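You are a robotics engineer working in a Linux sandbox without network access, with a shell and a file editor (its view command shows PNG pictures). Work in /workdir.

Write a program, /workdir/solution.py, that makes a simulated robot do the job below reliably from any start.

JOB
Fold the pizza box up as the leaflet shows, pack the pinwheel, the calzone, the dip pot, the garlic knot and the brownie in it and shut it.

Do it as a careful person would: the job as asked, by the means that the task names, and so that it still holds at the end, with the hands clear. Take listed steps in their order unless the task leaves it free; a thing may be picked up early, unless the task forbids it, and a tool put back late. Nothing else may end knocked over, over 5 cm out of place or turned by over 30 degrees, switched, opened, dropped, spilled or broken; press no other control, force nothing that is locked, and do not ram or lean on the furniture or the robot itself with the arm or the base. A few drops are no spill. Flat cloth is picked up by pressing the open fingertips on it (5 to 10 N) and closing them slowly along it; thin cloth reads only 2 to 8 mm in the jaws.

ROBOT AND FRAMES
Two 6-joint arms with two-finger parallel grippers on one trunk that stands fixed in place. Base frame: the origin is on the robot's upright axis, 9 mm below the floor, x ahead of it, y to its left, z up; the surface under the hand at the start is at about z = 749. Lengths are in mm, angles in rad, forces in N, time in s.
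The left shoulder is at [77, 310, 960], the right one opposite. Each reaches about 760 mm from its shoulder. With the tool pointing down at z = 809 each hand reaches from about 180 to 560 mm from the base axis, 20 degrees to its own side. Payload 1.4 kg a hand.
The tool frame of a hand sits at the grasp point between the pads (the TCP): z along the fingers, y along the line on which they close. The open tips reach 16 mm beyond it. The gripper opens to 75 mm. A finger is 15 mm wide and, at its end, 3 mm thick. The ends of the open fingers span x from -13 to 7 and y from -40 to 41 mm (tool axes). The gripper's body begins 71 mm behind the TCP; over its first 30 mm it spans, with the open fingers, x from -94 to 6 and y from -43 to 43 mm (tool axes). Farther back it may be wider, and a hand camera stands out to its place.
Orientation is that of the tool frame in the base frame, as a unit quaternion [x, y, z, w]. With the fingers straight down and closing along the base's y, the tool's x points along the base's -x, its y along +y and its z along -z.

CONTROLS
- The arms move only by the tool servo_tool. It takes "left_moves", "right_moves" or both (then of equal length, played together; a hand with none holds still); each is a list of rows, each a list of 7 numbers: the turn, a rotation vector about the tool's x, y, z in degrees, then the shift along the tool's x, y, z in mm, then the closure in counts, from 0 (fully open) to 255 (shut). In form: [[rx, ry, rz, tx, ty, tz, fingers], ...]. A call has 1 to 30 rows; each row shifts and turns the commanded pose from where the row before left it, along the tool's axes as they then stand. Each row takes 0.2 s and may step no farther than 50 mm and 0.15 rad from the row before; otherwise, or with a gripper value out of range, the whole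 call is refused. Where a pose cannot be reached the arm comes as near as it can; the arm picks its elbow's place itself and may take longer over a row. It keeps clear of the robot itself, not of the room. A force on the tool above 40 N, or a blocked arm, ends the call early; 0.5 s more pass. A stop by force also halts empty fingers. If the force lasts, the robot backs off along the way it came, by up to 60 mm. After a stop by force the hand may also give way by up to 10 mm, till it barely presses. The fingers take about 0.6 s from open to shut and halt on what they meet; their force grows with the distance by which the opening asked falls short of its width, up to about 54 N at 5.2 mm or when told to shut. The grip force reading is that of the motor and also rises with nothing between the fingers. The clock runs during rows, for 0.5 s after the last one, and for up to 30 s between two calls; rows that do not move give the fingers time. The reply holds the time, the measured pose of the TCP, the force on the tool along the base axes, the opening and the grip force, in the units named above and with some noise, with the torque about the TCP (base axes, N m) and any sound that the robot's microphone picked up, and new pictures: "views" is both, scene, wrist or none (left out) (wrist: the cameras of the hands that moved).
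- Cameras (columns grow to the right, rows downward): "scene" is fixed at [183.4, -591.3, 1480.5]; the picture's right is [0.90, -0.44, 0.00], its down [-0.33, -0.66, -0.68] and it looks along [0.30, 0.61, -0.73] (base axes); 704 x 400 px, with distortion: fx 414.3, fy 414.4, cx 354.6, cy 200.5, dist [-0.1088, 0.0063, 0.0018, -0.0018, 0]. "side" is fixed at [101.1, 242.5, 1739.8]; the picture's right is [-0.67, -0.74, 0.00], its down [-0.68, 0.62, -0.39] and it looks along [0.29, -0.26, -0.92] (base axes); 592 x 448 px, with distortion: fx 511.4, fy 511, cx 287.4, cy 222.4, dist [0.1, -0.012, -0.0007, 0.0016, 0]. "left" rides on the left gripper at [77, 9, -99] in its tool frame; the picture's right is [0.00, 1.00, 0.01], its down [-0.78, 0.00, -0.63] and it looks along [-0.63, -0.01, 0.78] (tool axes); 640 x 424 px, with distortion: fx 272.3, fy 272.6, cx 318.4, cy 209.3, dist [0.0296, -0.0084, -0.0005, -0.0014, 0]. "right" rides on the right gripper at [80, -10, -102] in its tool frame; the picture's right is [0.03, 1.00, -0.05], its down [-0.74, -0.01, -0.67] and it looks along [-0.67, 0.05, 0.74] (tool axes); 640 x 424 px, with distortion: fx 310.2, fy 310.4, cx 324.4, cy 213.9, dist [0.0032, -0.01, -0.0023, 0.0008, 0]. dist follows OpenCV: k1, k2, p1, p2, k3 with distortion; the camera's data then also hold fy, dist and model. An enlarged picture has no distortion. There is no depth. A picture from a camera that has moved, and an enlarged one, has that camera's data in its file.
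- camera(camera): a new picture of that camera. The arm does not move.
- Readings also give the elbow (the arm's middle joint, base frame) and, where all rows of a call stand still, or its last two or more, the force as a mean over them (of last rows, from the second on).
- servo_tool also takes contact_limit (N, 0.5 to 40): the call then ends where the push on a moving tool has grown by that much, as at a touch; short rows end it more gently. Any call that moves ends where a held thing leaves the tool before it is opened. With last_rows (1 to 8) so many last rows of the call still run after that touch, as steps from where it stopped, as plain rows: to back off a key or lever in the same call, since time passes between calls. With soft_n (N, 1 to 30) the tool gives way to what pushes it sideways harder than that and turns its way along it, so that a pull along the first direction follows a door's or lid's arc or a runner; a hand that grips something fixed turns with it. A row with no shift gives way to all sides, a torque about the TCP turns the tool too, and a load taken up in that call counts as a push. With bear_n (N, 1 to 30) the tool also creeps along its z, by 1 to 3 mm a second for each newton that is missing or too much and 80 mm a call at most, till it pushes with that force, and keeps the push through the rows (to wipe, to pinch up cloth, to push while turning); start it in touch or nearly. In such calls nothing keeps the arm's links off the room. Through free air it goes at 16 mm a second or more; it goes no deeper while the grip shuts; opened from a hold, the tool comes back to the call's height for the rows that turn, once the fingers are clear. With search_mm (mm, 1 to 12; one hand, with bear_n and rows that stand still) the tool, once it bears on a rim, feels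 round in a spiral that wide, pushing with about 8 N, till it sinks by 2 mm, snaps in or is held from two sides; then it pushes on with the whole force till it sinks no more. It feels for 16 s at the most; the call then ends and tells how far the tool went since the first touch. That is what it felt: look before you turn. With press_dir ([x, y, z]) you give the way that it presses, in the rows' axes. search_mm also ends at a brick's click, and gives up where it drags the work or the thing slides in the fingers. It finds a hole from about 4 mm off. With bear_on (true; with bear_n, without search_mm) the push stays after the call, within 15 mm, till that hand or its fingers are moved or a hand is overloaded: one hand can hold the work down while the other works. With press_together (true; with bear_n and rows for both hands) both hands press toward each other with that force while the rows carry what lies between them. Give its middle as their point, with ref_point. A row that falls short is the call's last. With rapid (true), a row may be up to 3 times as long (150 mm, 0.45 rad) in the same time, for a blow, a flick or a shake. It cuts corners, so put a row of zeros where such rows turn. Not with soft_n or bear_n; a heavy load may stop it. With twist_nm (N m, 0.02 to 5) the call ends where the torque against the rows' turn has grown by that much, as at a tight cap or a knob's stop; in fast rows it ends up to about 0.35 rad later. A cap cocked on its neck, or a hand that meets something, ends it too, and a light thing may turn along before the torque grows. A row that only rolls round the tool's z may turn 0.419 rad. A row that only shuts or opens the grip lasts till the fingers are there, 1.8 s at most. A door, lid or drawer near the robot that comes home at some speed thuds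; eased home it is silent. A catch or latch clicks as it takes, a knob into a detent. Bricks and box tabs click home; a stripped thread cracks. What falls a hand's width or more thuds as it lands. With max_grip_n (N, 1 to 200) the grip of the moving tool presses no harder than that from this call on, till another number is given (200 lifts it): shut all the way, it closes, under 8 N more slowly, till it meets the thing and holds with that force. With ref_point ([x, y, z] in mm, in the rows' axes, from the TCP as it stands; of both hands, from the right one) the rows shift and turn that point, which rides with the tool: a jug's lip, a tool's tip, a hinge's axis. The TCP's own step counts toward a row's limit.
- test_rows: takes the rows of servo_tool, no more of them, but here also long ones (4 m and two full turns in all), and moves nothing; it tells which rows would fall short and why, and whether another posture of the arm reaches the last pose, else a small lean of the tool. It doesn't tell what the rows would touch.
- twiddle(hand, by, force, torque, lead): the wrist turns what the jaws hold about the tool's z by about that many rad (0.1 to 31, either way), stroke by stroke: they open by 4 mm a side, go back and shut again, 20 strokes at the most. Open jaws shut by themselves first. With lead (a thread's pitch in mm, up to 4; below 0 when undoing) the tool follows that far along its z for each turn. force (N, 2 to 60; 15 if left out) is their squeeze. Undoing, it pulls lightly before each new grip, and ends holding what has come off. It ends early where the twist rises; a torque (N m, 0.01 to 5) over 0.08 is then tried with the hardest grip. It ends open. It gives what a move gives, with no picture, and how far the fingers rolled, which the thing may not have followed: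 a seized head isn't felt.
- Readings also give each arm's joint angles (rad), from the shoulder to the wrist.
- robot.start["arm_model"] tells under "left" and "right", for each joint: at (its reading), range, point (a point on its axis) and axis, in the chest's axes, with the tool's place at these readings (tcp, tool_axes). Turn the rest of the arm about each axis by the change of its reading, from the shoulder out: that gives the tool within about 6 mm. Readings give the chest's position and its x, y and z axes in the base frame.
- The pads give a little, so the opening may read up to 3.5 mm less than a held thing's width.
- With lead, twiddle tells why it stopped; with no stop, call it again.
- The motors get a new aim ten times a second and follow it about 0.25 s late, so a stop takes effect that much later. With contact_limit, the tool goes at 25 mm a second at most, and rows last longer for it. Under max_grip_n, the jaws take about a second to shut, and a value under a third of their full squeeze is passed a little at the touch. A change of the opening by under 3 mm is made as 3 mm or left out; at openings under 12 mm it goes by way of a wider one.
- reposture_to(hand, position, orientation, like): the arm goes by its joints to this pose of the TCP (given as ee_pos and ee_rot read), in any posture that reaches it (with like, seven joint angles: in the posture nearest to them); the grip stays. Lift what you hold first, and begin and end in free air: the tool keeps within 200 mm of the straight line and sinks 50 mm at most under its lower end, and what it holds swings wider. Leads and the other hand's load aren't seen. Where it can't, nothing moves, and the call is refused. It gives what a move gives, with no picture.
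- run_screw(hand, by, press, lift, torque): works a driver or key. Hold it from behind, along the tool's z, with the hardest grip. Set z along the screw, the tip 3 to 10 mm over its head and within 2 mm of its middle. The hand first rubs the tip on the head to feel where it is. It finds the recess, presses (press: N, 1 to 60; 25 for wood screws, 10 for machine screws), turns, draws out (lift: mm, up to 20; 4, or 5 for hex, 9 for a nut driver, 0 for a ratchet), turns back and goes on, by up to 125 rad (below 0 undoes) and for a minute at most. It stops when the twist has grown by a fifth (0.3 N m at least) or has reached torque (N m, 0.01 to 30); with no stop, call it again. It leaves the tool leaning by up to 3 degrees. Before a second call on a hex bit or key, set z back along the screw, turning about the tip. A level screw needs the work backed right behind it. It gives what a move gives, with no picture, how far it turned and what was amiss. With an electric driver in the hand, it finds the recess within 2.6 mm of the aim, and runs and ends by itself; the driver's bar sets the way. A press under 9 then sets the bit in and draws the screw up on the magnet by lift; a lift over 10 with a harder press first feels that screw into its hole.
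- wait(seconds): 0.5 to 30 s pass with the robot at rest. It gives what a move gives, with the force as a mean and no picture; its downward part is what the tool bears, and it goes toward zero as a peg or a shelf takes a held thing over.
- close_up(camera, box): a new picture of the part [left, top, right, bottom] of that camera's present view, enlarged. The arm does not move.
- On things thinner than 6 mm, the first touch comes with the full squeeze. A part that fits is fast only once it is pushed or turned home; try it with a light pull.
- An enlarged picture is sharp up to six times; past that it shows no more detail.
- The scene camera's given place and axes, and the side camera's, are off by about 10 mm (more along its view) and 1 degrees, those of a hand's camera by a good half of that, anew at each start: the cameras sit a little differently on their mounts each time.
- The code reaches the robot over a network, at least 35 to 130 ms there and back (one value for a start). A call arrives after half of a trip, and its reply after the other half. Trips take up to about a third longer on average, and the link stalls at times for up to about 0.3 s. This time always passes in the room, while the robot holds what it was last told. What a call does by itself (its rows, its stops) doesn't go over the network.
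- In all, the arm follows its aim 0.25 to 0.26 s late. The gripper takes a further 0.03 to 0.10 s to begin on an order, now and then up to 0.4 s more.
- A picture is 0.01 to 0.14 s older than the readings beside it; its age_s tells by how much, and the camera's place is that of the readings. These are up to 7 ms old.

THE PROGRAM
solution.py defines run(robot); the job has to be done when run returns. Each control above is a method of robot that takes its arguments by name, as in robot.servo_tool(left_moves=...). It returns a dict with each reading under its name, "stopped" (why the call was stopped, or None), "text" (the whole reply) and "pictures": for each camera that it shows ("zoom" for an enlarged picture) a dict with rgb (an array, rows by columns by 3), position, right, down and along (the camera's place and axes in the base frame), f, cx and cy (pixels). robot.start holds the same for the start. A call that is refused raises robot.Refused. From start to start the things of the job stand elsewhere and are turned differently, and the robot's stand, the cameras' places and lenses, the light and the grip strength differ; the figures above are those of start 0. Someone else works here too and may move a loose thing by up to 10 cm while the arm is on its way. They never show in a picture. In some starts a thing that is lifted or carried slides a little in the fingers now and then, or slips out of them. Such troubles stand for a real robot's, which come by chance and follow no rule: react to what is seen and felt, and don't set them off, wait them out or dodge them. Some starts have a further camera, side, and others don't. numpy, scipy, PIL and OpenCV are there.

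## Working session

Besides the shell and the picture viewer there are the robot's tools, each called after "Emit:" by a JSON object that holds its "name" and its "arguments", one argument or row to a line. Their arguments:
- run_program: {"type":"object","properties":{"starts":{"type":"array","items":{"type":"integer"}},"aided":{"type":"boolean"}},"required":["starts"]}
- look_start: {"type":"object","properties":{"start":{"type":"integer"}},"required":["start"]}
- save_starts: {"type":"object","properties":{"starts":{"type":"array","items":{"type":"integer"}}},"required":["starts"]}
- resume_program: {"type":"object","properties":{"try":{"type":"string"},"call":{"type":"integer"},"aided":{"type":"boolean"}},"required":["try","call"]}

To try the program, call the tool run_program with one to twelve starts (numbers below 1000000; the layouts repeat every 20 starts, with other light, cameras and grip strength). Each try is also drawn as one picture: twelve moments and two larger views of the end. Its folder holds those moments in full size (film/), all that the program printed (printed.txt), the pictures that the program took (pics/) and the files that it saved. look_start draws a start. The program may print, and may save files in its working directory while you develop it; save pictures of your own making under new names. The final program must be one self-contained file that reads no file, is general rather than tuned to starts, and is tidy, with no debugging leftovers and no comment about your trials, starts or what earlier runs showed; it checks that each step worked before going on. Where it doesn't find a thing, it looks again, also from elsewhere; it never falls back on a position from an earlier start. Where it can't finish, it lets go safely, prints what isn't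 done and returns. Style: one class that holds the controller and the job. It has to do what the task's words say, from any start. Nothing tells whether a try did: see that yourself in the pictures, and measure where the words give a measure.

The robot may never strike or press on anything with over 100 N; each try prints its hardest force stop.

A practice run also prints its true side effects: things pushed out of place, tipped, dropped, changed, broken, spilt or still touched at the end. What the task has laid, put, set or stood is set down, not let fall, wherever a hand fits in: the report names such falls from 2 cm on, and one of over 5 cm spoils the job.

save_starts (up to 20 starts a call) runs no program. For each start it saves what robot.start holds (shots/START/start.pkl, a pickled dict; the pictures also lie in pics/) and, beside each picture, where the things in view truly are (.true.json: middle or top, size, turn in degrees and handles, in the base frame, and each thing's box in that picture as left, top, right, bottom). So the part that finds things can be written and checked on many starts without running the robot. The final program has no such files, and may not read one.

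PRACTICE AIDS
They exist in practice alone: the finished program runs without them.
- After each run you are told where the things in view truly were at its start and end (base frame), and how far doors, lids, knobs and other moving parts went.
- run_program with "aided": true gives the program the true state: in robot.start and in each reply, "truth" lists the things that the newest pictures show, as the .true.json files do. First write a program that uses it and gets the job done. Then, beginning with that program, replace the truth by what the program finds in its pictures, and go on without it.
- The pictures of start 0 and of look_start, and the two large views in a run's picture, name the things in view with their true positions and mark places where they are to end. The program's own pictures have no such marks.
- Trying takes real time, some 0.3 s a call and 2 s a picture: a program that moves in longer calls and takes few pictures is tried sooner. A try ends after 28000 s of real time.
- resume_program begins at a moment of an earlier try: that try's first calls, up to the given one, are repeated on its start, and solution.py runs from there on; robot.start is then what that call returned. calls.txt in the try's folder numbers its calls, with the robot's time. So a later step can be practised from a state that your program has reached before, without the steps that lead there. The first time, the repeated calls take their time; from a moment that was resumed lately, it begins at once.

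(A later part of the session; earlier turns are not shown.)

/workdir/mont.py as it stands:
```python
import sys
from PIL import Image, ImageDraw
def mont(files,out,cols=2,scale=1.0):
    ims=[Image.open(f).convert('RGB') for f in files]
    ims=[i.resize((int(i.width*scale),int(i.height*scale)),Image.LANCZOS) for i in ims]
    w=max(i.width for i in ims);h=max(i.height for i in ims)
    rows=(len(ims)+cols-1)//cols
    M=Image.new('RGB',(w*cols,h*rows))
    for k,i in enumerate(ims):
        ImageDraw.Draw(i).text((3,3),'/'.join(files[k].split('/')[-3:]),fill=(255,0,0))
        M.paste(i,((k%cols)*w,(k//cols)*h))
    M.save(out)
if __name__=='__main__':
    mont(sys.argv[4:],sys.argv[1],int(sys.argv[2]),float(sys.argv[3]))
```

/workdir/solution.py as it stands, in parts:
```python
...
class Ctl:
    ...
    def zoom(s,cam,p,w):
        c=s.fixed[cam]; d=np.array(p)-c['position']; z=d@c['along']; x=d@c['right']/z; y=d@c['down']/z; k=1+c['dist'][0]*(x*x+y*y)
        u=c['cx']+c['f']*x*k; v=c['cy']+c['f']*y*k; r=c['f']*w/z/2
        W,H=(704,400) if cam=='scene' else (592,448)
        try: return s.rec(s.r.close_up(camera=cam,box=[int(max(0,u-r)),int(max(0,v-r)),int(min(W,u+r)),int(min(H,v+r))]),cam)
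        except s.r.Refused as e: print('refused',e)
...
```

```bash
cd /workdir; mkdir -p src
cat > src/a_head.py <<'E'
"""Fold a pizza box from its flat blank, pack five pieces of food in it and shut it.

Lengths are in mm. The box frame has its origin on the table under the middle of the
base, x across the box (away from the robot), y toward the lid and z up.
"""
import cv2
import numpy as np
from scipy.ndimage import map_coordinates
from scipy.optimize import least_squares
from scipy.spatial.transform import Rotation

SIDE = {"left": 1.0, "right": -1.0}
OTHER = {"left": "right", "right": "left"}
UP = np.array([0.0, 0.0, 1.0])
DOWN = np.diag([-1.0, 1.0, -1.0])
SHUT = 255

# The arms: link lengths, joint limits, joint stiffness (N m / rad) and friction (rad).
TCP = np.array([44.0, 0.0, 166.3])
TIP = np.array([1.5, 0.0, 15.0])
TIP_CORNERS = np.array([[6.3, -38.5, 14.2], [6.3, 38.5, 14.2]])
LOWER = np.array([-2.5, -1.5, 0.42, -1.535, -1.535, -2.059])
UPPER = np.array([2.5, 2.05, 3.05, 1.535, 1.535, 2.059])
STIFFNESS = np.array([80.0, 80.0, 80.0, 10.0, 10.0, 10.0])
FRICTION = np.radians([0.4, 1.3, 0.95, 1.25, 1.0, 0.72])

# What is unknown about an arm, each with its count and expected size.
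ARM_ERRORS = {
    "lens": (3, 8.0), "aim": (3, 0.012), "zero": (6, 0.03), "foot": (3, 5.0),
    "lean": (3, 0.02), "sag": (6, np.radians([0, 0.06, 0.06, 0.4, 0.4, 0])),
    "play": (6, 0.002), "links": (4, 1.0),
}

# The blank: for each panel its parent, a point on its crease, the crease's axis and its outline.
CARD = 3.0


def mirrored(outline):
    return [(-x, y) for x, y in outline[::-1]]


def symmetric(half):
    return half + mirrored(half)


WALL = [(96.5, -98.2), (147.3, -98.2), (147.3, 98.2), (96.5, 98.2)]
FRONT_EAR = [(99.5, -98.2), (99.5, -157.6), (135.2, -157.6), (145.3, -137.6), (145.3, -98.2)]
BACK_EAR = [(145.3, 98.2), (145.3, 136.4), (135.2, 156.4), (99.5, 156.4), (99.5, 98.2)]
WING = [(92.2, 159.0), (100.6, 160.8), (109.3, 166.1), (117.6, 175.4), (126.1, 188.9),
        (134.7, 205.8), (134.7, 321.5), (92.2, 338.3)]
SLOT = [(34.8, -97.0), (34.8, -92.4), (71.4, -92.4), (71.4, -97.0)]
PANELS = {
    "base": (None, (0, 0), (1, 0), symmetric([(96.5, -101.5), (96.5, 101.5)])),
    "far side": ("base", (96.5, 0), (0, -1), WALL),
    "near side": ("base", (-96.5, 0), (0, 1), mirrored(WALL)),
    "far front ear": ("far side", (122, -98.2), (-1, 0), FRONT_EAR),
    "near front ear": ("near side", (-122, -98.2), (-1, 0), mirrored(FRONT_EAR)),
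    "far back ear": ("far side", (122, 98.2), (1, 0), BACK_EAR),
    "near back ear": ("near side", (-122, 98.2), (1, 0), mirrored(BACK_EAR)),
    "front wall": ("base", (0, -101.5), (-1, 0),
                   symmetric([(97.7, -152.6), (97.7, -107.0), (96.5, -101.5)])),
    "wall top": ("front wall", (0, -152.6), (-1, 0), symmetric([(93.5, -159.5), (93.5, -152.6)])),
    "inner wall": ("wall top", (0, -159.5), (-1, 0),
                   symmetric([(36.0, -207.8), (37.5, -210.8), (69.0, -210.8), (70.5, -207.8),
                              (90.5, -207.8), (93.5, -159.5)])),
    "back wall": ("base", (0, 101.5), (1, 0), symmetric([(96.4, 101.5), (96.4, 152.6)])),
    "lid": ("back wall", (0, 152.6), (1, 0), symmetric([(92.2, 152.6), (92.2, 345.5)])),
    "far wing": ("lid", (92.2, 250), (0, -1), WING),
    "near wing": ("lid", (-92.2, 250), (0, 1), mirrored(WING)),
    "flap": ("lid", (0, 345.5), (1, 0), symmetric([(86.8, 345.5), (75.2, 387.8)])),
}


def rx(a):
    c, s = np.cos(a), np.sin(a)
    return np.array([[1, 0, 0], [0, c, -s], [0, s, c]])


def ry(a):
    c, s = np.cos(a), np.sin(a)
    return np.array([[c, 0, s], [0, 1, 0], [-s, 0, c]])


def rz(a):
    c, s = np.cos(a), np.sin(a)
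    return np.array([[c, -s, 0], [s, c, 0], [0, 0, 1]])


def turned(vector):
    return cv2.Rodrigues(np.asarray(vector, float))[0]


def turn_of(matrix):
    return Rotation.from_matrix(matrix).as_rotvec()


def unit(v):
    return v / np.maximum(np.linalg.norm(v, axis=-1, keepdims=True), 1e-9)


def facing(heading, pitch=0.0, roll=0.0):
    """Fingers down, their straight edge toward heading; pitch swings the tips that way (degrees)."""
    heading, pitch, roll = np.radians([heading, pitch, roll])
    return rz(heading + np.pi) @ DOWN @ ry(pitch) @ rx(roll)


def shoulder(hand):
    return np.array([60.0, 300.0 * SIDE[hand], 960.0])


def chain(hand, q, links=(0, 0, 0, 0)):
    """The fingertip's place, the tool's axes, and the places and axes of the six joints."""
    r0 = rz(q[0])
    r1, r2, r3 = (r0 @ ry(a) for a in np.cumsum(q[1:4]))
    r5 = r3 @ rx(q[4]) @ rz(q[5])
    places = np.cumsum([shoulder(hand), r0[:, 0] * (20 + links[0]), r1[:, 2] * (264 + links[1]),
                        r2 @ [-60, 0, 245 + links[2]], r3[:, 2] * (74 + links[3]), np.zeros(3)], 0)
    axes = np.array([UP, r0[:, 1], r0[:, 1], r0[:, 1], r3[:, 0], r5[:, 2]])
    return places[5] + r5 @ (TCP + TIP), r5, places, axes


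def inverse(hand, tip, axes):
    """The joint angles for a pose of the fingertip; beyond reach the elbow leaves its range."""
    wrist = tip - axes @ (TCP + TIP) - shoulder(hand)
    swing = np.arctan2(wrist[1], wrist[0])
    m = rz(-swing) @ axes
    pitch = np.arctan2(m[0, 2], m[2, 2]) % (2 * np.pi)
    out = np.hypot(wrist[0], wrist[1]) - 20 - 74 * np.sin(pitch)
    rise = wrist[2] - 74 * np.cos(pitch)
    fore = np.hypot(60, 245)
    bend = np.arccos(np.clip((out ** 2 + rise ** 2 - 264 ** 2 - fore ** 2) / (2 * 264 * fore), -1, 1))
    upper = np.arctan2(out, rise) - np.arctan2(fore * np.sin(bend), 264 + fore * np.cos(bend))
    elbow = bend + np.arctan2(60, 245)
    return np.array([swing, upper, elbow, pitch - upper - elbow,
                     -np.arcsin(np.clip(m[1, 2], -1, 1)), np.arctan2(m[1, 0], m[1, 1])])


def slack(q):
    """How far the nearest joint is from its limit."""
    return float(np.min(np.minimum(q - LOWER, UPPER - q)))


def joint_torques(hand, q, force):
    """The joint torques (N m) with which the fingertip exerts a force."""
    tip, _, places, axes = chain(hand, q)
    return np.cross(axes, tip - places) @ force / 1000


def gravity_torques(hand, q):
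    _, r, places, axes = chain(hand, q)
    centres = np.array([places[0], (places[1] + places[2]) / 2, (places[2] + places[3]) / 2,
                        places[4], places[4] + 10 * r[:, 2], places[4] + 75 * r[:, 2]])
    weights = 9.81 * np.array([0, 1.47, 0.98, 0.47, 0.4, 0.6])
    beyond = np.cumsum((weights[:, None] * centres)[::-1], 0)[::-1]
    levers = beyond - np.cumsum(weights[::-1])[::-1, None] * places
    return (axes[:, 1] * levers[:, 0] - axes[:, 0] * levers[:, 1]) / 1000


def true_pose(hand, q, errors, lag=0.0, load=None):
    """Where the fingertip truly is when the motors read q."""
    load = gravity_torques(hand, q) if load is None else load
    q = q + errors["zero"] + errors["sag"] * load + errors["play"] * lag
    tip, axes, _, _ = chain(hand, q, errors["links"])
    lean = turned(errors["lean"])
    return lean @ (tip - shoulder(hand)) + shoulder(hand) + errors["foot"], lean @ axes


def unpack_errors(vector):
    errors, at = {}, 0
    for name, (count, size) in ARM_ERRORS.items():
        errors[name] = vector[at:at + count] * size
        at += count
    return errors


def between(start, stops, step, turn):
    """Poses from start through the stops, at most step (mm) and turn (rad) apart."""
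    p, r = start[:2]
    poses = []
    for stop in stops:
        p1, r1 = np.asarray(stop[0], float), stop[1]
        vector = turn_of(r.T @ r1)
        n = max(1, int(np.ceil(max(np.linalg.norm(p1 - p) / step, np.linalg.norm(vector) / turn))))
        poses += [(p + (p1 - p) * k / n, r @ turned(vector * k / n), *stop[2:]) for k in range(1, n + 1)]
        p, r = p1, r1
    return poses


def panel_frames(box):
    """For each panel the turn and shift that take it from the flat blank to where it is."""
    frames = {"base": (rz(np.radians(box["yaw"])), np.array([box["x"], box["y"], box["z"]]))}
    for name, (parent, point, axis, _) in PANELS.items():
        if parent:
            r0, t0 = frames[parent]
            fold = turned(np.radians(box[name]) * np.array([*axis, 0.0]))
            pivot = np.array([*point, CARD / 2])
            frames[name] = (r0 @ fold, t0 + r0 @ (pivot - fold @ pivot))
    return frames


def project(view, points):
    """The pixels of points in a view, and which of them lie in the picture."""
    d = (np.asarray(points, float) - view["position"]) @ view["axes"]
    depth = np.maximum(d[..., 2], 1.0)
    x, y = np.clip(d[..., 0] / depth, -2, 2), np.clip(d[..., 1] / depth, -2, 2)
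    k1, k2, p1, p2, _ = view["dist"]
    r2 = x * x + y * y
    k = 1 + k1 * r2 + k2 * r2 * r2
    u = view["cx"] + view["f"] * (x * k + 2 * p1 * x * y + p2 * (r2 + 2 * x * x))
    v = view["cy"] + view["fy"] * (y * k + p1 * (r2 + 2 * y * y) + 2 * p2 * x * y)
    rows, columns = view["rgb"].shape[:2]
    corner = (max(view["cx"], columns - view["cx"]) ** 2 + max(view["cy"], rows - view["cy"]) ** 2)
    inside = (d[..., 2] > 20) & (r2 < 1.6 * corner / view["f"] ** 2)
    return np.stack([u, v], -1), inside & (u > 3) & (u < columns - 4) & (v > 3) & (v < rows - 4)


def sample(image, pixels, order=1):
    return map_coordinates(image, [pixels[..., 1], pixels[..., 0]], order=order, mode="nearest")


def cut_edges(step=3.0):
    """Points along the cut edges of the flat blank, with their outward normals and panels."""
    outlines = [(name, panel[3]) for name, panel in PANELS.items()]
    shapes = [np.float32(outline) for _, outline in outlines]
    points, normals, owners = [], [], []
    for index, (name, outline) in enumerate(outlines + [("base", SLOT), ("base", mirrored(SLOT))]):
        corners = np.array(outline)
        for a, b in zip(corners, np.roll(corners, -1, 0)):
            length, along = np.linalg.norm(b - a), unit(b - a)
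            normal = np.array([along[1], -along[0]])
            for s in np.linspace(2, length - 2, int(max(length - 1.5, 0) / step)):
                point = a + along * s
                beside = tuple(map(float, point + 0.7 * normal))
                if index >= len(shapes) or all(cv2.pointPolygonTest(o, beside, False) < 0 for o in shapes):
                    points.append([*point, CARD])
                    normals.append([*normal, 0.0])
                    owners.append(name)
    return np.array(points), np.array(normals), np.array(owners)


EDGE_POINTS, EDGE_NORMALS, EDGE_OWNERS = cut_edges()
E
cat > src/b_motion.py <<'E'


class PizzaBoxJob:
    """The controller of the two arms and the job itself."""

    def __init__(self, robot):
        self.robot = robot
        self.reading = robot.start
        self.grip = {hand: 0 for hand in SIDE}
        self.command = {hand: chain(hand, self.joints(hand))[:2] for hand in SIDE}
        self.errors = {hand: unpack_errors(np.zeros(34)) for hand in SIDE}
        self.friction = {hand: FRICTION.copy() for hand in SIDE}
        self.bias = {hand: np.zeros(6) for hand in SIDE}
        self.fixed, self.mount = {}, {}
        for name, picture in robot.start["pictures"].items():
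            view = self.as_view(name, picture)
            if name in SIDE:
                tip, axes = self.command[name]
                self.mount[name] = (axes.T @ (view["position"] - tip), axes.T @ view["axes"])
            else:
                self.fixed[name] = view
        self.box = dict.fromkeys([*PANELS, "x", "y", "z", "yaw"], 0.0)

    # ------------------------------------------------------------------ moving

    def joints(self, hand):
        """The motors' angles, sharpened by the finer reading of the tool's place."""
        j, s = self.reading[hand + "_joint angles"], -SIDE[hand]
        q = np.array([s * j[0], j[1], j[3], j[4], s * (j[5] - np.pi / 2), s * j[6]])
        axes = chain(hand, q)[1]
        fine = inverse(hand, self.reading[hand + "_ee_pos"] + axes @ TIP, axes)
        return fine if np.max(np.abs(fine - q)) < 0.02 else q

    def lag(self, hand):
        """How far each motor is from its command."""
        return self.joints(hand) - inverse(hand, *self.command[hand])

    def pose(self, hand):
        """The true place of the fingertip and the true axes of the tool."""
        lag = np.clip(self.lag(hand) / (0.5 * FRICTION), -1, 1)
        return true_pose(hand, self.joints(hand), self.errors[hand], lag)

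    def motor_angles(self, hand, tip, axes):
        """What the motors read when the fingertip truly has this pose."""
        errors = self.errors[hand]
        back = turned(errors["lean"]).T
        tip, axes = back @ (tip - shoulder(hand) - errors["foot"]) + shoulder(hand), back @ axes
        q = inverse(hand, tip, axes)
        q = inverse(hand, tip + chain(hand, q)[0] - chain(hand, q, errors["links"])[0], axes)
        return q - errors["zero"] - errors["sag"] * gravity_torques(hand, q)

    def play(self, tracks, **options):
        """Send lists of commanded joint angles, one entry a row, to one or both arms."""
        rows, poses = {}, {}
        for hand, track in tracks.items():
            stops = [chain(hand, np.clip(q, LOWER - [0, 0, 0.12, 0, 0, 0], UPPER))[:2] for q in track]
            poses[hand] = between(self.command[hand], stops, 46, 0.145)
        count = max(map(len, poses.values()))
        for first in range(0, count, 30):
            for hand in tracks:
                rows[hand + "_moves"] = []
                for index in range(first, min(first + 30, count)):
                    (p0, r0), (p1, r1) = self.command[hand], poses[hand][min(index, len(poses[hand]) - 1)]
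                    shift = r0.T @ (p1 - r1 @ TIP - p0) + TIP
                    row = [*np.degrees(turn_of(r0.T @ r1)), *shift]
                    rows[hand + "_moves"].append([*map(float, row), int(self.grip[hand])])
                    self.command[hand] = (p1, r1)
            self.reading = self.robot.servo_tool(**rows, **options)
            if self.reading["stopped"]:
                for hand in tracks:
                    self.command[hand] = chain(hand, self.joints(hand))[:2]
                return False
        return True

    def lead(self, hand, q, way):
        """What a command needs beyond q for joints that move that way (-1 to 1) to get there."""
        friction = self.friction[hand].copy()
        friction[1] *= 0.3 + 0.075 * abs(gravity_torques(hand, q)[1])
        return friction * way + self.bias[hand]

    def track(self, hand, stops, step, rest):
        """Commands that take the fingertip through stops: (place, axes) or (place, axes, force)."""
        q0, way, track = self.joints(hand), np.zeros(6), []
        for tip, axes, *force in between(self.pose(hand), stops, step, min(0.12, step / 100)):
            q = self.motor_angles(hand, tip, axes)
            way = np.clip(way + (q - q0) / np.radians(0.15), -1, 1)
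            push = joint_torques(hand, q, force[0]) / STIFFNESS if force else 0.0
            track.append(q + self.lead(hand, q, way) + push)
            q0 = q
        return track + track[-1:] * rest

    def move(self, step=30, rest=0, **ways):
        return self.play({hand: self.track(hand, stops, step, rest) for hand, stops in ways.items()})

    def swing(self, rest=0, **goals):
        """Go to poses in free air along straight lines of the joints."""
        tracks = {}
        for hand, (tip, axes) in goals.items():
            q0, q1 = self.joints(hand), self.motor_angles(hand, tip, axes)
            start = self.pose(hand)
            count = int(max(np.linalg.norm(tip - start[0]) / 32, np.max(np.abs(q1 - q0)) / 0.12)) + 1
            stops = []
            for share in np.linspace(0, 1, count + 1)[1:]:
                p, r = true_pose(hand, q0 + (q1 - q0) * share, self.errors[hand])
                p[2] = max(p[2], min(start[0][2], tip[2]))
                stops.append((p, r))
            tracks[hand] = self.track(hand, stops, 44, rest)
        return self.play(tracks)

    def parking(self, hand):
        return (np.array([230.0, 520.0 * SIDE[hand], 990.0]), facing(180 + 40 * SIDE[hand]))

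    def park(self, *hands):
        self.swing(**{hand: self.parking(hand) for hand in hands})

    def at(self, x, y, z):
        """A point of the box frame in the base frame."""
        return self.along([x, y, z]) + [self.box["x"], self.box["y"], self.box["z"]]

    def along(self, vector):
        """A direction or axes of the box frame in the base frame."""
        return rz(np.radians(self.box["yaw"])) @ np.asarray(vector, float)
E
cat > src/c_calib.py <<'E'

    # ------------------------------------------------------------------ pictures

    @staticmethod
    def as_view(name, picture):
        axes = np.stack([picture["right"], picture["down"], picture["along"]], 1)
        return {"name": name, "rgb": np.asarray(picture["rgb"]), "axes": turned(turn_of(axes)),
                "position": np.array(picture["position"], float), "f": picture["f"],
                "fy": picture.get("fy", picture["f"]), "cx": picture["cx"], "cy": picture["cy"],
                "dist": np.array(picture.get("dist", np.zeros(5)), float)}

    def camera_pose(self, hand, tip, axes, errors):
        lens, aim = self.mount[hand]
        return tip + axes @ (lens + errors["lens"]), axes @ turned(errors["aim"]) @ aim

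    def look(self, name):
        """A new picture, with the camera's place as well as it is known."""
        view = self.as_view(name, self.robot.camera(camera=name)["pictures"][name])
        if name in SIDE:
            view["position"], view["axes"] = self.camera_pose(name, *self.pose(name), self.errors[name])
        else:
            view["position"], view["axes"] = self.fixed[name]["position"], self.fixed[name]["axes"]
        return view

    # ------------------------------------------------------------------ calibration on the flat blank

    def find_blank(self, views, table):
        """Set the box's pose to where the outline of the flat blank fits the views best."""
        cell = 4.0
        xs, ys = np.arange(-150, 950, cell), np.arange(-800, 900, cell)
        grid = np.stack([*np.meshgrid(xs, ys, indexing="ij"), np.full((len(xs), len(ys)), table)], -1)
        best = (-np.inf, None)
        for view in views:
            pixels, inside = project(view, grid)
            plan = np.log(sample(view["rgb"].min(2).astype(np.float32), pixels) + 40)
            plan = cv2.GaussianBlur(plan, (0, 0), 1.2)
            slope = np.stack(np.gradient(plan), -1)
            slope = np.float32(slope / (np.linalg.norm(slope, axis=-1, keepdims=True) + 0.02) * inside[..., None])
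            for yaw in np.arange(-60, 60.1, 1.5):
                r = rz(np.radians(yaw))[:2, :2]
                cells = np.round(EDGE_POINTS[:, :2] @ r.T / cell).astype(int)
                low = cells.min(0)
                pattern = np.zeros((*(cells.max(0) - low + 1), 2), np.float32)
                np.add.at(pattern, tuple((cells - low).T), -EDGE_NORMALS[:, :2] @ r.T)
                _, score, _, (j, i) = cv2.minMaxLoc(cv2.matchTemplate(slope, pattern, cv2.TM_CCORR))
                if score > best[0]:
                    best = (score, {"x": xs[i - low[0]], "y": ys[j - low[1]], "z": table - CARD, "yaw": yaw})
        self.box.update(best[1])
        return best[0] / len(EDGE_POINTS)

    def fit_camera(self, view, doubt):
        """The camera's pose in the box frame from the flat blank's outline; doubt is in degrees."""
        turn = self.along(np.eye(3))
        first = turn.T @ (view["position"] - self.at(0, 0, 0))
        view = {**view, "position": first, "axes": turn.T @ view["axes"]}
        light = view["rgb"].min(2).astype(np.float32)
        pixels, inside = project(view, EDGE_POINTS - 12 * EDGE_NORMALS)
        if inside.sum() < 60:
            return None
        white = np.percentile(sample(light, pixels[inside]), 75)
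        dark = cv2.morphologyEx(np.uint8(view["rgb"].max(2) < 0.3 * white), cv2.MORPH_OPEN, np.ones((9, 9)))
        free = 1 - cv2.dilate(dark, np.ones((9, 9)))
        soft = cv2.GaussianBlur(np.clip(light / white, 0.5, 0.9), (0, 0), 2.5)
        scale = 0.015 * np.linalg.norm(EDGE_POINTS - first, axis=1, keepdims=True)
        pairs = np.stack([EDGE_POINTS - scale * EDGE_NORMALS, EDGE_POINTS + scale * EDGE_NORMALS])[:, ::3]

        def contrast(axes):
            pixels, inside = project({**view, "axes": axes}, pairs)
            values = sample(soft, pixels)
            return np.sum(np.clip(values[0] - values[1], -0.15, 0.15) * inside.all(0) * sample(free, pixels[1], 0))

        steps = np.radians(np.linspace(-doubt, doubt, int(doubt / 1.2) * 2 + 1))
        view["axes"] = max((view["axes"] @ turned([a, b, c]) for a in steps for b in steps
                            for c in 0.7 * steps[::2]), key=contrast)
        light = cv2.GaussianBlur(light, (0, 0), 0.7)

        def shifted(x):
            return {**view, "position": view["position"] + x[:3], "axes": view["axes"] @ turned(x[3:] / 200)}

        for reach in (14, 10, 7, 4, 3, 2, 2)[0 if doubt > 4 else 2:]:
            pixels, inside = project(view, EDGE_POINTS)
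            along = unit(project(view, EDGE_POINTS + 0.5 * np.cross(UP, EDGE_NORMALS))[0] - pixels)
            normals = along[:, ::-1] * [-1, 1]
            offsets, strength = self.strongest_edge(light, pixels, normals, reach)
            found = pixels + normals * offsets[:, None]
            inside &= sample(free, found, 0) > 0
            use = inside & (strength > 0.03 * white)
            if use.sum() < 60:
                return None

            def misfit(x):
                miss = np.sum((project(shifted(x), EDGE_POINTS[use])[0] - found[use]) * normals[use], 1)
                return np.r_[miss, (view["position"] + x[:3] - first) / 30]

            fit = least_squares(misfit, np.zeros(6), loss="cauchy", f_scale=reach / 5)
            view = shifted(fit.x)
        share = np.sum(np.abs(fit.fun[:-3]) < 0.8) / inside.sum()
        if share < 0.6:
            return None
        spread = np.linalg.inv(fit.jac.T @ fit.jac / 0.6 ** 2 + 1e-4 * np.eye(6)) + 0.3 ** 2 * np.eye(6)
        return {**view, "weight": np.linalg.inv(np.linalg.cholesky(spread)), "white": white, "share": share}

    @staticmethod
    def strongest_edge(image, pixels, normals, reach):
        """How far along each normal the image darkens most steeply, and by how much."""
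        steps = np.arange(-reach - 1, reach + 1.01, 0.5)
        profiles = sample(image, pixels[:, None] + normals[:, None] * steps[:, None], 3)
        drops = profiles[:, :-2] - profiles[:, 2:]
        best, rows = drops[:, 1:-1].argmax(1) + 1, np.arange(len(pixels))
        before, peak, after = drops[rows, best - 1], drops[rows, best], drops[rows, best + 1]
        fine = np.clip(0.25 * (before - after) / np.minimum(before - 2 * peak + after, -1e-6), -0.5, 0.5)
        return steps[best + 1] + fine, peak * (peak >= np.maximum(before, after))

    def find_fingertips(self, hand, view):
        """The pixels of those open fingertips that show against a bright ground."""
        lens, aim = self.mount[hand]
        guesses, _ = project({**view, "position": lens, "axes": aim}, TIP_CORNERS - TIP)
        roots, _ = project({**view, "position": lens, "axes": aim}, [[0, -47, -45], [0, 47, -45]])
        light = cv2.resize(view["rgb"].max(2).astype(np.float32), None, fx=3, fy=3, interpolation=cv2.INTER_CUBIC)
        tips = []
        for index, (guess, root) in enumerate(zip(np.int32(guesses * 3), np.int32(roots * 3))):
            left, top = guess[0] - 180, max(guess[1] - 180, 0)
            window = light[top:root[1], left:left + 360]
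            black = np.percentile(window, 4)
            _, labels, stats, _ = cv2.connectedComponentsWithStats(np.uint8(window < 0.55 * black + 0.45 * view["white"]))
            if len(stats) < 2:
                continue
            ys, xs = np.nonzero(labels == 1 + stats[1:, 4].argmax())
            if ys.min() > 10 and np.ptp(xs[ys < ys.min() + 45]) < 75:
                tips.append((index, (np.array([left + xs[ys < ys.min() + 5].mean() + 0.5, top + ys.min()])) / 3 - 0.5))
        return tips

    def calibration_poses(self, hand, view, count):
        """Varied poses above the blank from which the hand's camera sees much of its outline."""
        random, options = np.random.default_rng(0), []
        for _ in range(3000):
            tip = self.at(*random.uniform([-140, -200, 60], [140, 300, 150]))
            axes = facing(*random.uniform([0, -15, -25], [360, 30, 25]))
            q = self.motor_angles(hand, tip, axes)
            lens, aim = self.camera_pose(hand, tip, axes, self.errors[hand])
            if slack(q) < 0.1 or min(lens[0], (tip + axes @ [-95, 0, -90])[0], chain(hand, q)[2][4, 0]) < 210:
                continue
            pixels, inside = project({**view, "position": lens, "axes": aim}, self.along(EDGE_POINTS.T).T + self.at(0, 0, 0))
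            if np.sum(inside & (pixels[:, 1] < 290)) > 230:
                options.append((q, tip, axes))
        angles = np.array([option[0] for option in options])
        scaled = angles / angles.std(0)
        chosen = [int(np.argmin(np.linalg.norm(scaled - scaled.mean(0), axis=1)))]
        while len(chosen) < count:
            chosen.append(int(np.argmax(np.linalg.norm(scaled[:, None] - scaled[chosen], axis=2).min(1))))
        return [options[k][1:] for k in sorted(chosen, key=lambda k: angles[k, 5] * SIDE[hand])]

    def survey(self, hand):
        """Look at the flat blank from many poses; note what each tells about the arm."""
        shots, tips, lags = [], [], []
        self.grip[hand] = 0
        for tip, axes in self.calibration_poses(hand, self.look(hand), 12):
            before = self.joints(hand)
            self.swing(rest=3, **{hand: (tip, axes)})
            q = self.joints(hand)
            lags.append((q - before, self.lag(hand), gravity_torques(hand, q)))
            shot = self.fit_camera(self.look(hand), 9)
            if shot:
                shots.append({**shot, "q": q, "lag": np.clip(self.lag(hand) / (0.5 * FRICTION), -1, 1),
                              "load": gravity_torques(hand, q)})
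                tips += self.find_fingertips(hand, shot)
        self.park(hand)
        moved, lag, load = np.array(lags).transpose(1, 2, 0)
        for j in range(6):
            way = np.sign(moved[j]) * (0.3 + 0.075 * np.abs(load[j]) if j == 1 else 1)
            use = np.abs(moved[j]) > 0.03
            rows = np.r_[np.c_[way, np.ones(len(way))][use], [[1, 0], [0, 1.5]]]
            fit = np.linalg.lstsq(rows, np.r_[-lag[j][use], FRICTION[j], 0], rcond=None)[0]
            self.friction[hand][j], self.bias[hand][j] = fit
        return shots, {k: np.median([p for i, p in tips if i == k], 0) for k in {i for i, _ in tips}}

    def adjust(self, shots, tips, fixed):
        """Fit the errors of both arms and the blank's pose to all that the cameras saw."""
        keys = ("x", "y", "z", "yaw")

        def miss(shot, position, axes, x):
            turn = rz(np.radians(x[3])).T
            return np.r_[turn @ (position - x[:3]) - shot["position"],
                         200 * cv2.Rodrigues(shot["axes"].T @ turn @ axes)[0][:, 0]]

        def arm_misfit(hand, x, vector):
            errors, parts = unpack_errors(vector), [vector]
            for shot in shots[hand]:
                pose = true_pose(hand, shot["q"], errors, shot["lag"], shot["load"])
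                parts.append(shot["weight"] @ miss(shot, *self.camera_pose(hand, *pose, errors), x))
            lens, aim = self.camera_pose(hand, TIP, np.eye(3), errors)
            pixels, _ = project({**shots[hand][0], "position": lens, "axes": aim}, TIP_CORNERS)
            return np.concatenate(parts + [(pixels[k] - seen) / 0.7 for k, seen in tips[hand].items()])

        def misfit(x):
            parts = [arm_misfit("left", x, x[4:38]), arm_misfit("right", x, x[38:])]
            for name, shot in fixed.items():
                parts.append(miss(shot, self.fixed[name]["position"], self.fixed[name]["axes"], x) / [12, 12, 12, 3, 3, 3])
            return np.concatenate(parts)

        x = least_squares(misfit, np.r_[[self.box[k] for k in keys], np.zeros(68)], max_nfev=8, method="trf").x
        fit = least_squares(misfit, x, loss="soft_l1", f_scale=2.5, max_nfev=8)
        self.box.update(zip(keys, fit.x))
        self.errors = {"left": unpack_errors(fit.x[4:38]), "right": unpack_errors(fit.x[38:])}
        for name, shot in fixed.items():
            self.fixed[name].update(position=self.at(*shot["position"]), axes=self.along(shot["axes"]))
        return float(np.sqrt(np.mean(fit.fun ** 2)))

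    def calibrate(self):
        """Find the blank and use it to measure how the arms and cameras truly stand."""
        self.park(*SIDE)
        views = {name: self.look(name) for name in self.fixed}
        score = self.find_blank(views.values(), 745.0)
        fixed = {name: shot for name, view in views.items() if (shot := self.fit_camera(view, 3))}
        self.note("blank", score, self.box["x"], self.box["y"], self.box["yaw"], {n: s["share"] for n, s in fixed.items()})
        shots, tips = {}, {}
        for hand in SIDE:
            shots[hand], tips[hand] = self.survey(hand)
            self.note(hand, np.array([s["share"] for s in shots[hand]]), tips[hand], np.degrees(self.friction[hand]), np.degrees(self.bias[hand]))
        rms = self.adjust(shots, tips, fixed)
        self.note("adjusted", rms, [self.box[k] for k in ("x", "y", "z", "yaw")])
        self.keep("cal", (shots, tips, fixed))
E
cat > dev/devrun.py <<'E'


import pickle, time, base64, zlib, traceback, copy
np.set_printoptions(precision=1, suppress=True, linewidth=220)
TRUE = {'left side':'near side','right side':'far side','left front ear':'near front ear','right front ear':'far front ear','left back ear':'near back ear','right back ear':'far back ear','front wall':'front wall','wall top':'wall top','inner wall':'inner wall','back wall':'back wall','lid':'lid','left lid wing':'near wing','right lid wing':'far wing','lid flap':'flap'}
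def strip(o):
    if isinstance(o, dict): return {k: (np.zeros(v.shape[:2]+(0,), np.uint8) if k == 'rgb' else strip(v)) for k, v in o.items()}
    if isinstance(o, (list, tuple)): return type(o)(strip(v) for v in o)
    return copy.deepcopy(o)
def fmt(v):
    if isinstance(v, (float, np.floating)): return '%.2f' % v if abs(v) < 10 else '%.1f' % v
    if isinstance(v, dict): return '{' + ', '.join(f'{k}: {fmt(x)}' for k, x in v.items()) + '}'
    if isinstance(v, (list, tuple)): return '[' + ', '.join(fmt(x) for x in v) + ']'
    return str(v)
class Tap:
    def __init__(s, robot):
        s.r = robot; s.start = robot.start; s.Refused = robot.Refused; s.n = 0; s.log = []; s.truth = {}; s.job = None
    def __getattr__(s, name):
        f = getattr(s.r, name)
        def g(**k):
            r = f(**k); s.n += 1
            for t in r.get('truth') or []: s.truth[t['name']] = {**t, 'n': s.n}
            s.log.append({**strip(r), 'n': s.n, 'call': name, 'state': s.job.state() if r.get('pictures') else None, 'cmd': dict(s.job.command)})
            extra = [l for l in r['text'].split('\n') if name == 'servo_tool' and not l.startswith(('clock', 'left_', 'right_', 'chest', 'left joints', 'right joints'))]
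            if r.get('stopped') or extra: s.job.note('!!', r.get('stopped'), extra)
            return r
        return g
class Dev(PizzaBoxJob):
    def __init__(s, robot):
        t = Tap(robot); t.job = s; s.kept = {}; s.out = open('notes.txt', 'w')
        super().__init__(t)
        if STATE:
            st = pickle.loads(zlib.decompress(base64.b64decode(STATE))); t.n = st.pop('n'); s.__dict__.update(st)
    def state(s): return {**strip({k: v for k, v in s.__dict__.items() if k not in ('robot', 'kept', 'out')}), 'n': s.robot.n}
    def note(s, *a): print(f'[{s.robot.n} {s.reading["clock"]:.0f}s]', *map(fmt, a), file=s.out, flush=True)
    def keep(s, k, v): s.kept[k] = strip(v)
    def mark(s, k): s.kept['mark ' + k] = s.state(); s.note('MARK', k)
    def local(s, h): return rz(-np.radians(s.box['yaw'])) @ (s.pose(h)[0] - s.at(0, 0, 0))
    def tr(s, tag='', pic=False):
        if pic: s.shot()
        T = s.robot.truth; n = s.robot.n
        if 'pizza box' not in T: return
        b = T['pizza box']; short = lambda k: ''.join(w[0] for w in k.split()) if k not in ('front wall', 'lid', 'flap') else k.split()[0]
        s.note(tag, 'L', s.local('left'), 'R', s.local('right'), 'T', *['%d' % v for v in b['centre']], 'yaw %d' % b['yaw'], ('tilt %s' % b['tilt']) if b.get('tilt') else '', '?' if b['n'] != n else '',
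               ' '.join('%s=%d%s' % (short(v), T['pizza box ' + k]['now'], '' if T['pizza box ' + k]['n'] == n else '?') for k, v in TRUE.items() if 'pizza box ' + k in T and abs(T['pizza box ' + k]['now']) > .5))
    def shot(s, p=(0, 0, 20), w=420, cams=('scene', 'side')):
        for c in cams:
            v = s.fixed[c]; P = s.at(*p); (u, vv), _ = project(v, P); r = v['f'] * w / 2 / np.linalg.norm(P - v['position']); H, W = v['rgb'].shape[:2]
            s.robot.close_up(camera=c, box=[int(max(0, u - r)), int(max(0, vv - r * .7)), int(min(W, u + r)), int(min(H, vv + r * .7))])
def run(robot):
    j = Dev(robot)
    try: experiment(j)
    except Exception: j.note(traceback.format_exc()); print(traceback.format_exc()[-600:])
    pickle.dump(j.robot.log, open('log.pkl', 'wb')); pickle.dump(j.kept, open('kept.pkl', 'wb'))
E
cat > build.py <<'E'
"""build.py EXP [RUN MARK]: dev build.  build.py final: the final program."""
import sys,glob,pickle,base64,zlib,re
src=''.join(open(f).read() for f in sorted(glob.glob('/workdir/src/*.py')))
if sys.argv[1]=='final':
    src=''.join(l for l in src.splitlines(True) if not re.match(r'\s*self\.(note|keep|mark|tr|shot)\(',l))
else:
    st=''
    if len(sys.argv)>2:
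        d=glob.glob(f'/workdir/runs/{sys.argv[2]}*')[0]; k=pickle.load(open(d+'/kept.pkl','rb'))['mark '+sys.argv[3]]
        print('resume',d.split('/')[-1],'call',k['n']); st=base64.b64encode(zlib.compress(pickle.dumps(k))).decode()
    src+=f'\nSTATE={st!r}\n'+open('/workdir/dev/devrun.py').read()+open(f'/workdir/dev/{sys.argv[1]}.py').read()
compile(src,'solution.py','exec'); open('/workdir/solution.py','w').write(src)
E
cat > dev/lib.py <<'E'
import glob,pickle,json,os,sys
exec(''.join(open(f).read() for f in sorted(glob.glob('/workdir/src/*.py'))))
np.set_printoptions(precision=2,suppress=True,linewidth=200)
PizzaBoxJob.note=lambda s,*a:print(*a)
PizzaBoxJob.keep=PizzaBoxJob.mark=PizzaBoxJob.tr=lambda s,*a,**k:None
class Fake:
    def __init__(s,st): s.start=st
def from_start(n): return PizzaBoxJob(Fake(pickle.load(open(f'/workdir/shots/{n}/start.pkl','rb'))))
def true_start(n):
    return {t['name']:t for f in glob.glob(f'/workdir/shots/{n}/pics/*.true.json') for t in json.load(open(f))['things']}
def rundir(run): return glob.glob(f'/workdir/runs/{run}*')[0]
def kept(run): return pickle.load(open(rundir(run)+'/kept.pkl','rb'))
def from_state(st):
    import copy
    j=PizzaBoxJob.__new__(PizzaBoxJob); j.__dict__.update(copy.deepcopy(st)); return j
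def load(run):
    d=rundir(run); log=pickle.load(open(d+'/log.pkl','rb'))
    fs=[f for f in sorted(glob.glob(d+'/pics/*.png'),key=lambda f:int(os.path.basename(f).split('_')[0])) if '/000_' not in f][::-1]
    for e in log[::-1]:
        for k,p in (e.get('pictures') or {}).items():
            f=next(f for f in fs if f.endswith(k+'.png')); fs.remove(f)
            p['rgb']=cv2.imread(f)[:,:,::-1].copy(); p['file']=f
    return log
E
cd dev; time python3 - <<'E'
from lib import *
for n in range(0,40):
    j=from_start(n); b=true_start(n)['pizza box']; o=[]
    for c in j.fixed:
        s=j.find_blank([j.fixed[c]],745.); f=j.fit_camera(j.fixed[c],3)
        o.append('%s %.2f %4d %4d %3d %.2f'%(c,s,j.box['x']-b['centre'][0],j.box['y']-b['centre'][1],j.box['yaw']-b['yaw'],f['share'] if f else 0))
    print(n,*o)
E
```

```text
0 scene 0.55    6    7   1 0.97 side 0.49  -14   -1   0 0.97
1 scene 0.61  -17    9   1 0.99 side 0.63   11   13   0 1.00
2 scene 0.56    2    0  -1 0.99 side 0.43    6   -4  -1 0.75
3 scene 0.58    2  -29   2 0.93 side 0.64    6   -9   0 1.00
4 scene 0.72   10   11   0 0.96 side 0.71    2   11   0 0.99
5 scene 0.63    3   13   1 0.98 side 0.42    3    5   0 0.00
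6 scene 0.55    4   12   0 0.95 side 0.36  -12    4   0 0.00
7 scene 0.71    0   -5   0 0.97 side 0.39    8   -1   0 0.66
8 scene 0.68   -8  -13   0 0.99 side 0.37   -8   15   0 0.69
9 scene 0.64   -6    5   1 0.97 side 0.66   14   13   0 0.98
10 scene 0.66  -19    1   1 0.98 side 0.52   21   -7   0 0.84
11 scene 0.72    7    7  -1 0.99 side 0.67   11   27   0 1.00
12 scene 0.39   19  -25   0 0.73 side 0.37   -1   -5   0 0.81
13 scene 0.59  -15   -5   0 0.98 side 0.69    1   -1   0 1.00
14 scene 0.59   16   13   1 0.94 side 0.35    8    1   0 0.90
15 scene 0.50    7    0   0 0.98 side 0.47    7    4   0 0.96
16 scene 0.66  -13    9  -1 0.96 side 0.57  -13    1   0 0.99
17 scene 0.52  -12  -16   0 1.00 side 0.48   -8    0   0 0.94
18 scene 0.46   -1   -1  -1 0.86 side 0.42    3   -1  -1 0.71
19 scene 0.71    0  -13   0 1.00 side 0.57    4  -17   0 0.96
20 scene 0.63    2    3   1 0.95 side 0.57   -6   -1   1 0.90
21 scene 0.72   23    5   0 0.97 side 0.63  -13   -3   0 0.95
22 scene 0.69   -6   20  -1 0.95 side 0.30   -2    8  -1 0.00
23 scene 0.46   38   19   0 1.00 side 0.55   -2   -1   0 0.96
24 scene 0.55   14   -5   0 0.88 side 0.55   14  -13  -1 0.92
25 scene 0.52  -17  -11   1 0.00 side 0.45    7    5   0 0.86
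26 scene 0.68    8   -8   0 0.98 side 0.52   -4   -4   0 0.98
27 scene 0.64   -8   -1   0 0.99 side 0.49   -8    3   0 0.93
28 scene 0.72   36  -25   1 0.97 side 0.44    0   -1   0 0.69
29 scene 0.62   10  -35   0 0.92 side 0.44    2   -3   1 0.78
30 scene 0.56    1  -19   0 1.00 side 0.41   13  -11   0 0.87
31 scene 0.67    3   19   0 0.97 side 0.72   -9   -9   0 1.00
32 scene 0.43   31   23   4 0.00 side 0.45  -13   -1   0 1.00
33 scene 0.56   13   15   0 0.87 side 0.63    1    7   0 1.00
34 scene 0.61   16   17   1 0.91 side 0.34   16  -43 -12 0.00
35 scene 0.73   -5    4  -1 0.99 side 0.46   -1    0   0 0.90
36 scene 0.50    7   -7  -1 0.84 side 0.48   -5   17   0 0.83
37 scene 0.51    4   -8  -1 1.00 side 0.46    4   -8   0 0.83
38 scene 0.48    3   27   0 0.96 side 0.51   -1    7  -1 0.79
39 scene 0.54   -8  -21   0 0.95 side 0.63    4  -13  -1 0.99
real	0m37.115s
user	0m36.739s
sys	0m0.416s
```

```bash
cd /workdir; python3 - <<'E'
s=open('src/c_calib.py').read()
s=s.replace('''        views = {name: self.look(name) for name in self.fixed}
        score = self.find_blank(views.values(), 745.0)
        fixed = {name: shot for name, view in views.items() if (shot := self.fit_camera(view, 3))}
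        self.note("blank", score, self.box["x"], self.box["y"], self.box["yaw"], {n: s["share"] for n, s in fixed.items()})
''','''        fixed, places = {}, []
        for name in self.fixed:
            view = self.look(name)
            self.find_blank([view], 745.0)
            if shot := self.fit_camera(view, 3):
                fixed[name] = shot
                turn = view["axes"] @ shot["axes"].T
                places.append([*(view["position"] - turn @ shot["position"]), np.degrees(np.arctan2(turn[1, 0], turn[0, 0]))])
        self.box.update(zip(("x", "y", "z", "yaw"), np.mean(places, 0)))
        self.note("blank", places, {n: s["share"] for n, s in fixed.items()})
''')
open('src/c_calib.py','w').write(s)
E
cat > dev/x1.py <<'E'
def experiment(j):
    t=time.process_time(); j.calibrate(); j.note('cpu',time.process_time()-t); j.mark('cal')
    for h in SIDE: j.note(h,{k:(v if k in('lens','foot','links') else np.degrees(v)) for k,v in j.errors[h].items()})
    j.grip={h:SHUT for h in SIDE}
    RL=j.along(facing(120,0)); RR=j.along(facing(180,0))
    j.swing(left=(j.at(0,80,60),RL),right=(j.at(156,-70,60),RR),rest=2); j.tr('above',1)
    j.move(step=10,rest=2,left=[(j.at(0,80,10),RL)],right=[(j.at(156,-70,8),RR)]); j.tr('low')
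    j.move(step=5,rest=2,left=[(j.at(0,80,3),RL),(j.at(0,80,3),RL,-2*UP)],right=[(j.at(156,-70,0),RR),(j.at(156,-70,0),RR,-2*UP)]); j.tr('touch')
    j.move(step=5,rest=2,left=[(j.at(0,80,3),RL,-14*UP)]); j.tr('press')
    j.note(j.reading['left_contact_force'],j.reading['right_contact_force'])
    j.move(step=3,rest=2,right=[(j.at(152.8,-70,0),RR,j.along([-1,0,-1.5])),(j.at(152.8,-70,0),RR,j.along([-3.5,0,-1]))]); j.tr('push'); j.shot((140,-70,10),150)
    for a in np.radians([10,20,30,45,60]):
        d=np.array([np.cos(a),0,np.sin(a)])
        j.move(step=3,rest=1,right=[(j.at(*([96.5+5.5,-70,0]+50.8*d)),RR,j.along(-3*d))]); j.tr('arc %d'%np.degrees(a))
    j.shot((120,-70,30),250)
E
python3 build.py x1
```

```text
(no output)
```

Emit:
{"name": "run_program", "arguments": {
  "starts": [7],
  "aided": true
}}

```text
start 7: the program ran to its end; ended at 164 s after 73 calls; force stops 0; side effects: pizza box is still touched; picture: runs/007_start7/film.png
truly, at the start (base frame, mm): pizza box middle [386.0, -83.0, 740.0], turned 7.0 degrees; pinwheel middle [600.0, 184.0, 751.0], turned -176.0 degrees; pizza box inside top [386.0, -82.0, 741.0], turned 7.0 degrees; calzone middle [612.0, 118.0, 755.0], turned 172.0 degrees; dip pot middle [587.0, -102.0, 753.0], turned -140.0 degrees; garlic knot middle [599.0, -34.0, 755.0], turned -100.0 degrees; brownie middle [594.0, 47.0, 754.0], turned 64.0 degrees; pizza box left side middle [265.0, -99.0, 740.0], turned to 0.0 degrees (shut 90.0, open 0.0); pizza box left front ear middle [281.0, -225.0, 740.0], turned to -0.0 degrees (shut 90.0, open 0.0); pizza box lid middle [355.0, 164.0, 740.0], turned to 0.0 degrees (shut 90.0, open 0.0); pizza box left lid wing middle [243.0, 153.0, 740.0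], turned to 0.0 degrees (shut 90.0, open 0.0); pizza box front wall middle [402.0, -210.0, 740.0], turned to -0.0 degrees (shut 90.0, open 0.0); pizza box back wall middle [370.0, 43.0, 740.0], turned to -0.0 degrees (shut 90.0, open 0.0); pizza box wall top middle [406.0, -238.0, 740.0], turned to -0.0 degrees (shut 90.0, open 0.0); pizza box left back ear middle [249.0, 27.0, 740.0], turned to 0.0 degrees (shut 90.0, open 0.0); pizza box inner wall middle [409.0, -267.0, 740.0], turned to 0.0 degrees (shut 90.0, open 0.0)
truly, at the end (base frame, mm): pizza box middle [387.0, -83.0, 740.0], turned 7.0 degrees; pinwheel middle [600.0, 184.0, 751.0], turned -176.0 degrees; pizza box inside top [386.0, -82.0, 741.0], turned 7.0 degrees; calzone middle [612.0, 118.0, 755.0], turned 172.0 degrees; dip pot middle [587.0, -102.0, 753.0], turned -140.0 degrees; garlic knot middle [599.0, -34.0, 755.0], turned -100.0 degrees; brownie middle [594.0, 47.0, 754.0], turned 64.0 degrees; pizza box back wall middle [370.0, 43.0, 740.0], turned to 0.0 degrees (shut 90.0, open 0.0); pizza box right front ear middle [524.0, -194.0, 740.0], turned to 0.0 degrees (shut 90.0, open 0.0); pizza box right side middle [508.0, -68.0, 740.0], turned to 0.0 degrees (shut 90.0, open 0.0); pizza box front wall middle [403.0, -210.0, 740.0], turned to 0.0 degrees (shut 90.0, open 0.0); pizza box left back ear middle [250.0, 27.0, 740.0], turned to 0.0 degrees (shut 90.0, open 0.0); pizza box right back ear middle [492.0, 58.0, 740.0], turned to 0.0 degrees (shut 90.0, open 0.0); pizza box left side middle [265.0, -99.0, 740.0], turned to 0.0 degrees (shut 90.0, open 0.0); pizza box wall top middle [406.0, -238.0, 740.0], turned to -0.0 degrees (shut 90.0, open 0.0); pizza box inner wall middle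 [410.0, -266.0, 740.0], turned to -0.0 degrees (shut 90.0, open 0.0)
truly, parts that move: pizza box left side turns from 90 (shut) to 0 (open) degrees: 0 at the start, 0 to 0 on the way, 0 at the end; pizza box left front ear turns from 90 (shut) to 0 (open) degrees: -0 at the start, -0 to -0 on the way, -0 at the end; pizza box lid turns from 90 (shut) to 0 (open) degrees: 0 at the start, 0 to 0 on the way, 0 at the end; pizza box left lid wing turns from 90 (shut) to 0 (open) degrees: 0 at the start, 0 to 0 on the way, 0 at the end; pizza box front wall turns from 90 (shut) to 0 (open) degrees: -0 at the start, -0 to -0 on the way, 0 at the end; pizza box back wall turns from 90 (shut) to 0 (open) degrees: -0 at the start, -0 to -0 on the way, 0 at the end; pizza box wall top turns from 90 (shut) to 0 (open) degrees: -0 at the start, -0 to -0 on the way, -0 at the end; pizza box left back ear turns from 90 (shut) to 0 (open) degrees: 0 at the start, 0 to 0 on the way, 0 at the end
```

```bash
cd /workdir; cat > last.sh <<'E'
#!/bin/bash
# last.sh [n pics] [cols] [scale]: notes of the newest run, montage of its last pictures in pics/m.png
d=$(ls -d /workdir/runs/*/ | sort | tail -1); echo $d; cat $d/notes.txt | cut -c1-${W:-260}
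[ -n "$1" ] && python3 /workdir/mont.py /workdir/pics/m.png ${2:-2} ${3:-0.7} $(ls $d/pics/*${K:-zoom}.png | sort -V | tail -$1)
E
chmod +x last.sh; W=500 ./last.sh 4
```

```text
/workdir/runs/007_start7/
[3 3s] blank [[390.7, -84.9, 749.0, 7.54], [391.6, -83.4, 747.7, 7.41]] {scene: 0.97, side: 0.99}
[30 61s] left [1.  1.  1.  1.  0.9 1.  1.  0.9 1. ] {0: [233.1 181.5], 1: [361.9 182.8]} [0.2 1.6 0.8 1.2 1.2 0.8] [-0.  -0.3  0.1 -0.1  0.   0.1]
[57 126s] right [1. 1. 1. 1. 1. 1. 1. 1. 1. 1. 1. 1.] {0: [270.5 180.8], 1: [425.3 196.8]} [0.3 1.7 1.3 1.3 0.9 0.6] [-0.2 -0.3 -0.4  0.1 -0.1 -0.1]
[57 126s] adjusted 0.70 [385.2, -85.3, 741.0, 7.02]
[57 126s] cpu 10.5
[57 126s] MARK cal
[57 126s] left {lens: [10.4 -0.4 -8. ], aim: [-0.3 -0.2  0. ], zero: [ 0.4  0.6 -0.2 -1.1  2.5 -0.9], foot: [-4.1  1.3  1.6], lean: [ 0.2 -1.   0.2], sag: [ 0.   0.   0.   0.6  0.8 -0. ], play: [ 0.2  0.  -0.   0.   0.1  0.1], links: [-0.6 -1.1 -0.5 -1.1]}
[57 126s] right {lens: [-0.3  0.2  9.2], aim: [ 0.  -0.2  0.4], zero: [0.1 0.7 0.2 1.3 1.2 1.3], foot: [6.  0.5 0. ], lean: [ 0.  -1.6  0. ], sag: [-0.   0.1  0.   0.6  1.   0. ], play: [0.2 0.1 0.  0.1 0.1 0. ], links: [-0.3 -1.  -0.4 -0.2]}
[60 133s] above L [-3.4 78.7 58.2] R [113.6 -78.6  34.2] T 386 -83 740 yaw 7   
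[61 136s] low L [-3.4 78.5  9.7] R [105.  -79.4   5. ] T 387 -83 740 yaw 7   
[62 139s] touch L [-1.9 76.7  3.3] R [105.9 -76.8   7.4] T 387 -83 740 yaw 7   
[63 140s] press L [-2.8 77.5  1.9] R [106.4 -77.7   7.8] T 387 -83 740 yaw 7   
[63 140s] [-7.20, 5.80, 15.4] [3.20, 1.00, 10.3]
[64 145s] push L [-2.9 77.5  1.9] R [104.5 -77.7   6.6] T 387 -83 740 yaw 7   
[67 150s] arc 10 L [-2.9 77.6  2. ] R [110.5 -75.8  15.8] T 387 -83 740 yaw 7   
[68 154s] arc 20 L [-2.9 77.6  2. ] R [114.1 -79.2  19.1] T 387 -83 740 yaw 7   
[69 157s] arc 29 L [-3.  77.6  2. ] R [110.8 -77.2  21.4] T 387 -83 740 yaw 7   
[70 160s] arc 45 L [-3.  77.6  2. ] R [104.3 -76.7  16.6] T 387 -83 740 yaw 7   
[71 164s] arc 59 L [-3.  77.6  2. ] R [113.  -74.2  32.7] T 387 -83 740 yaw 7   
```

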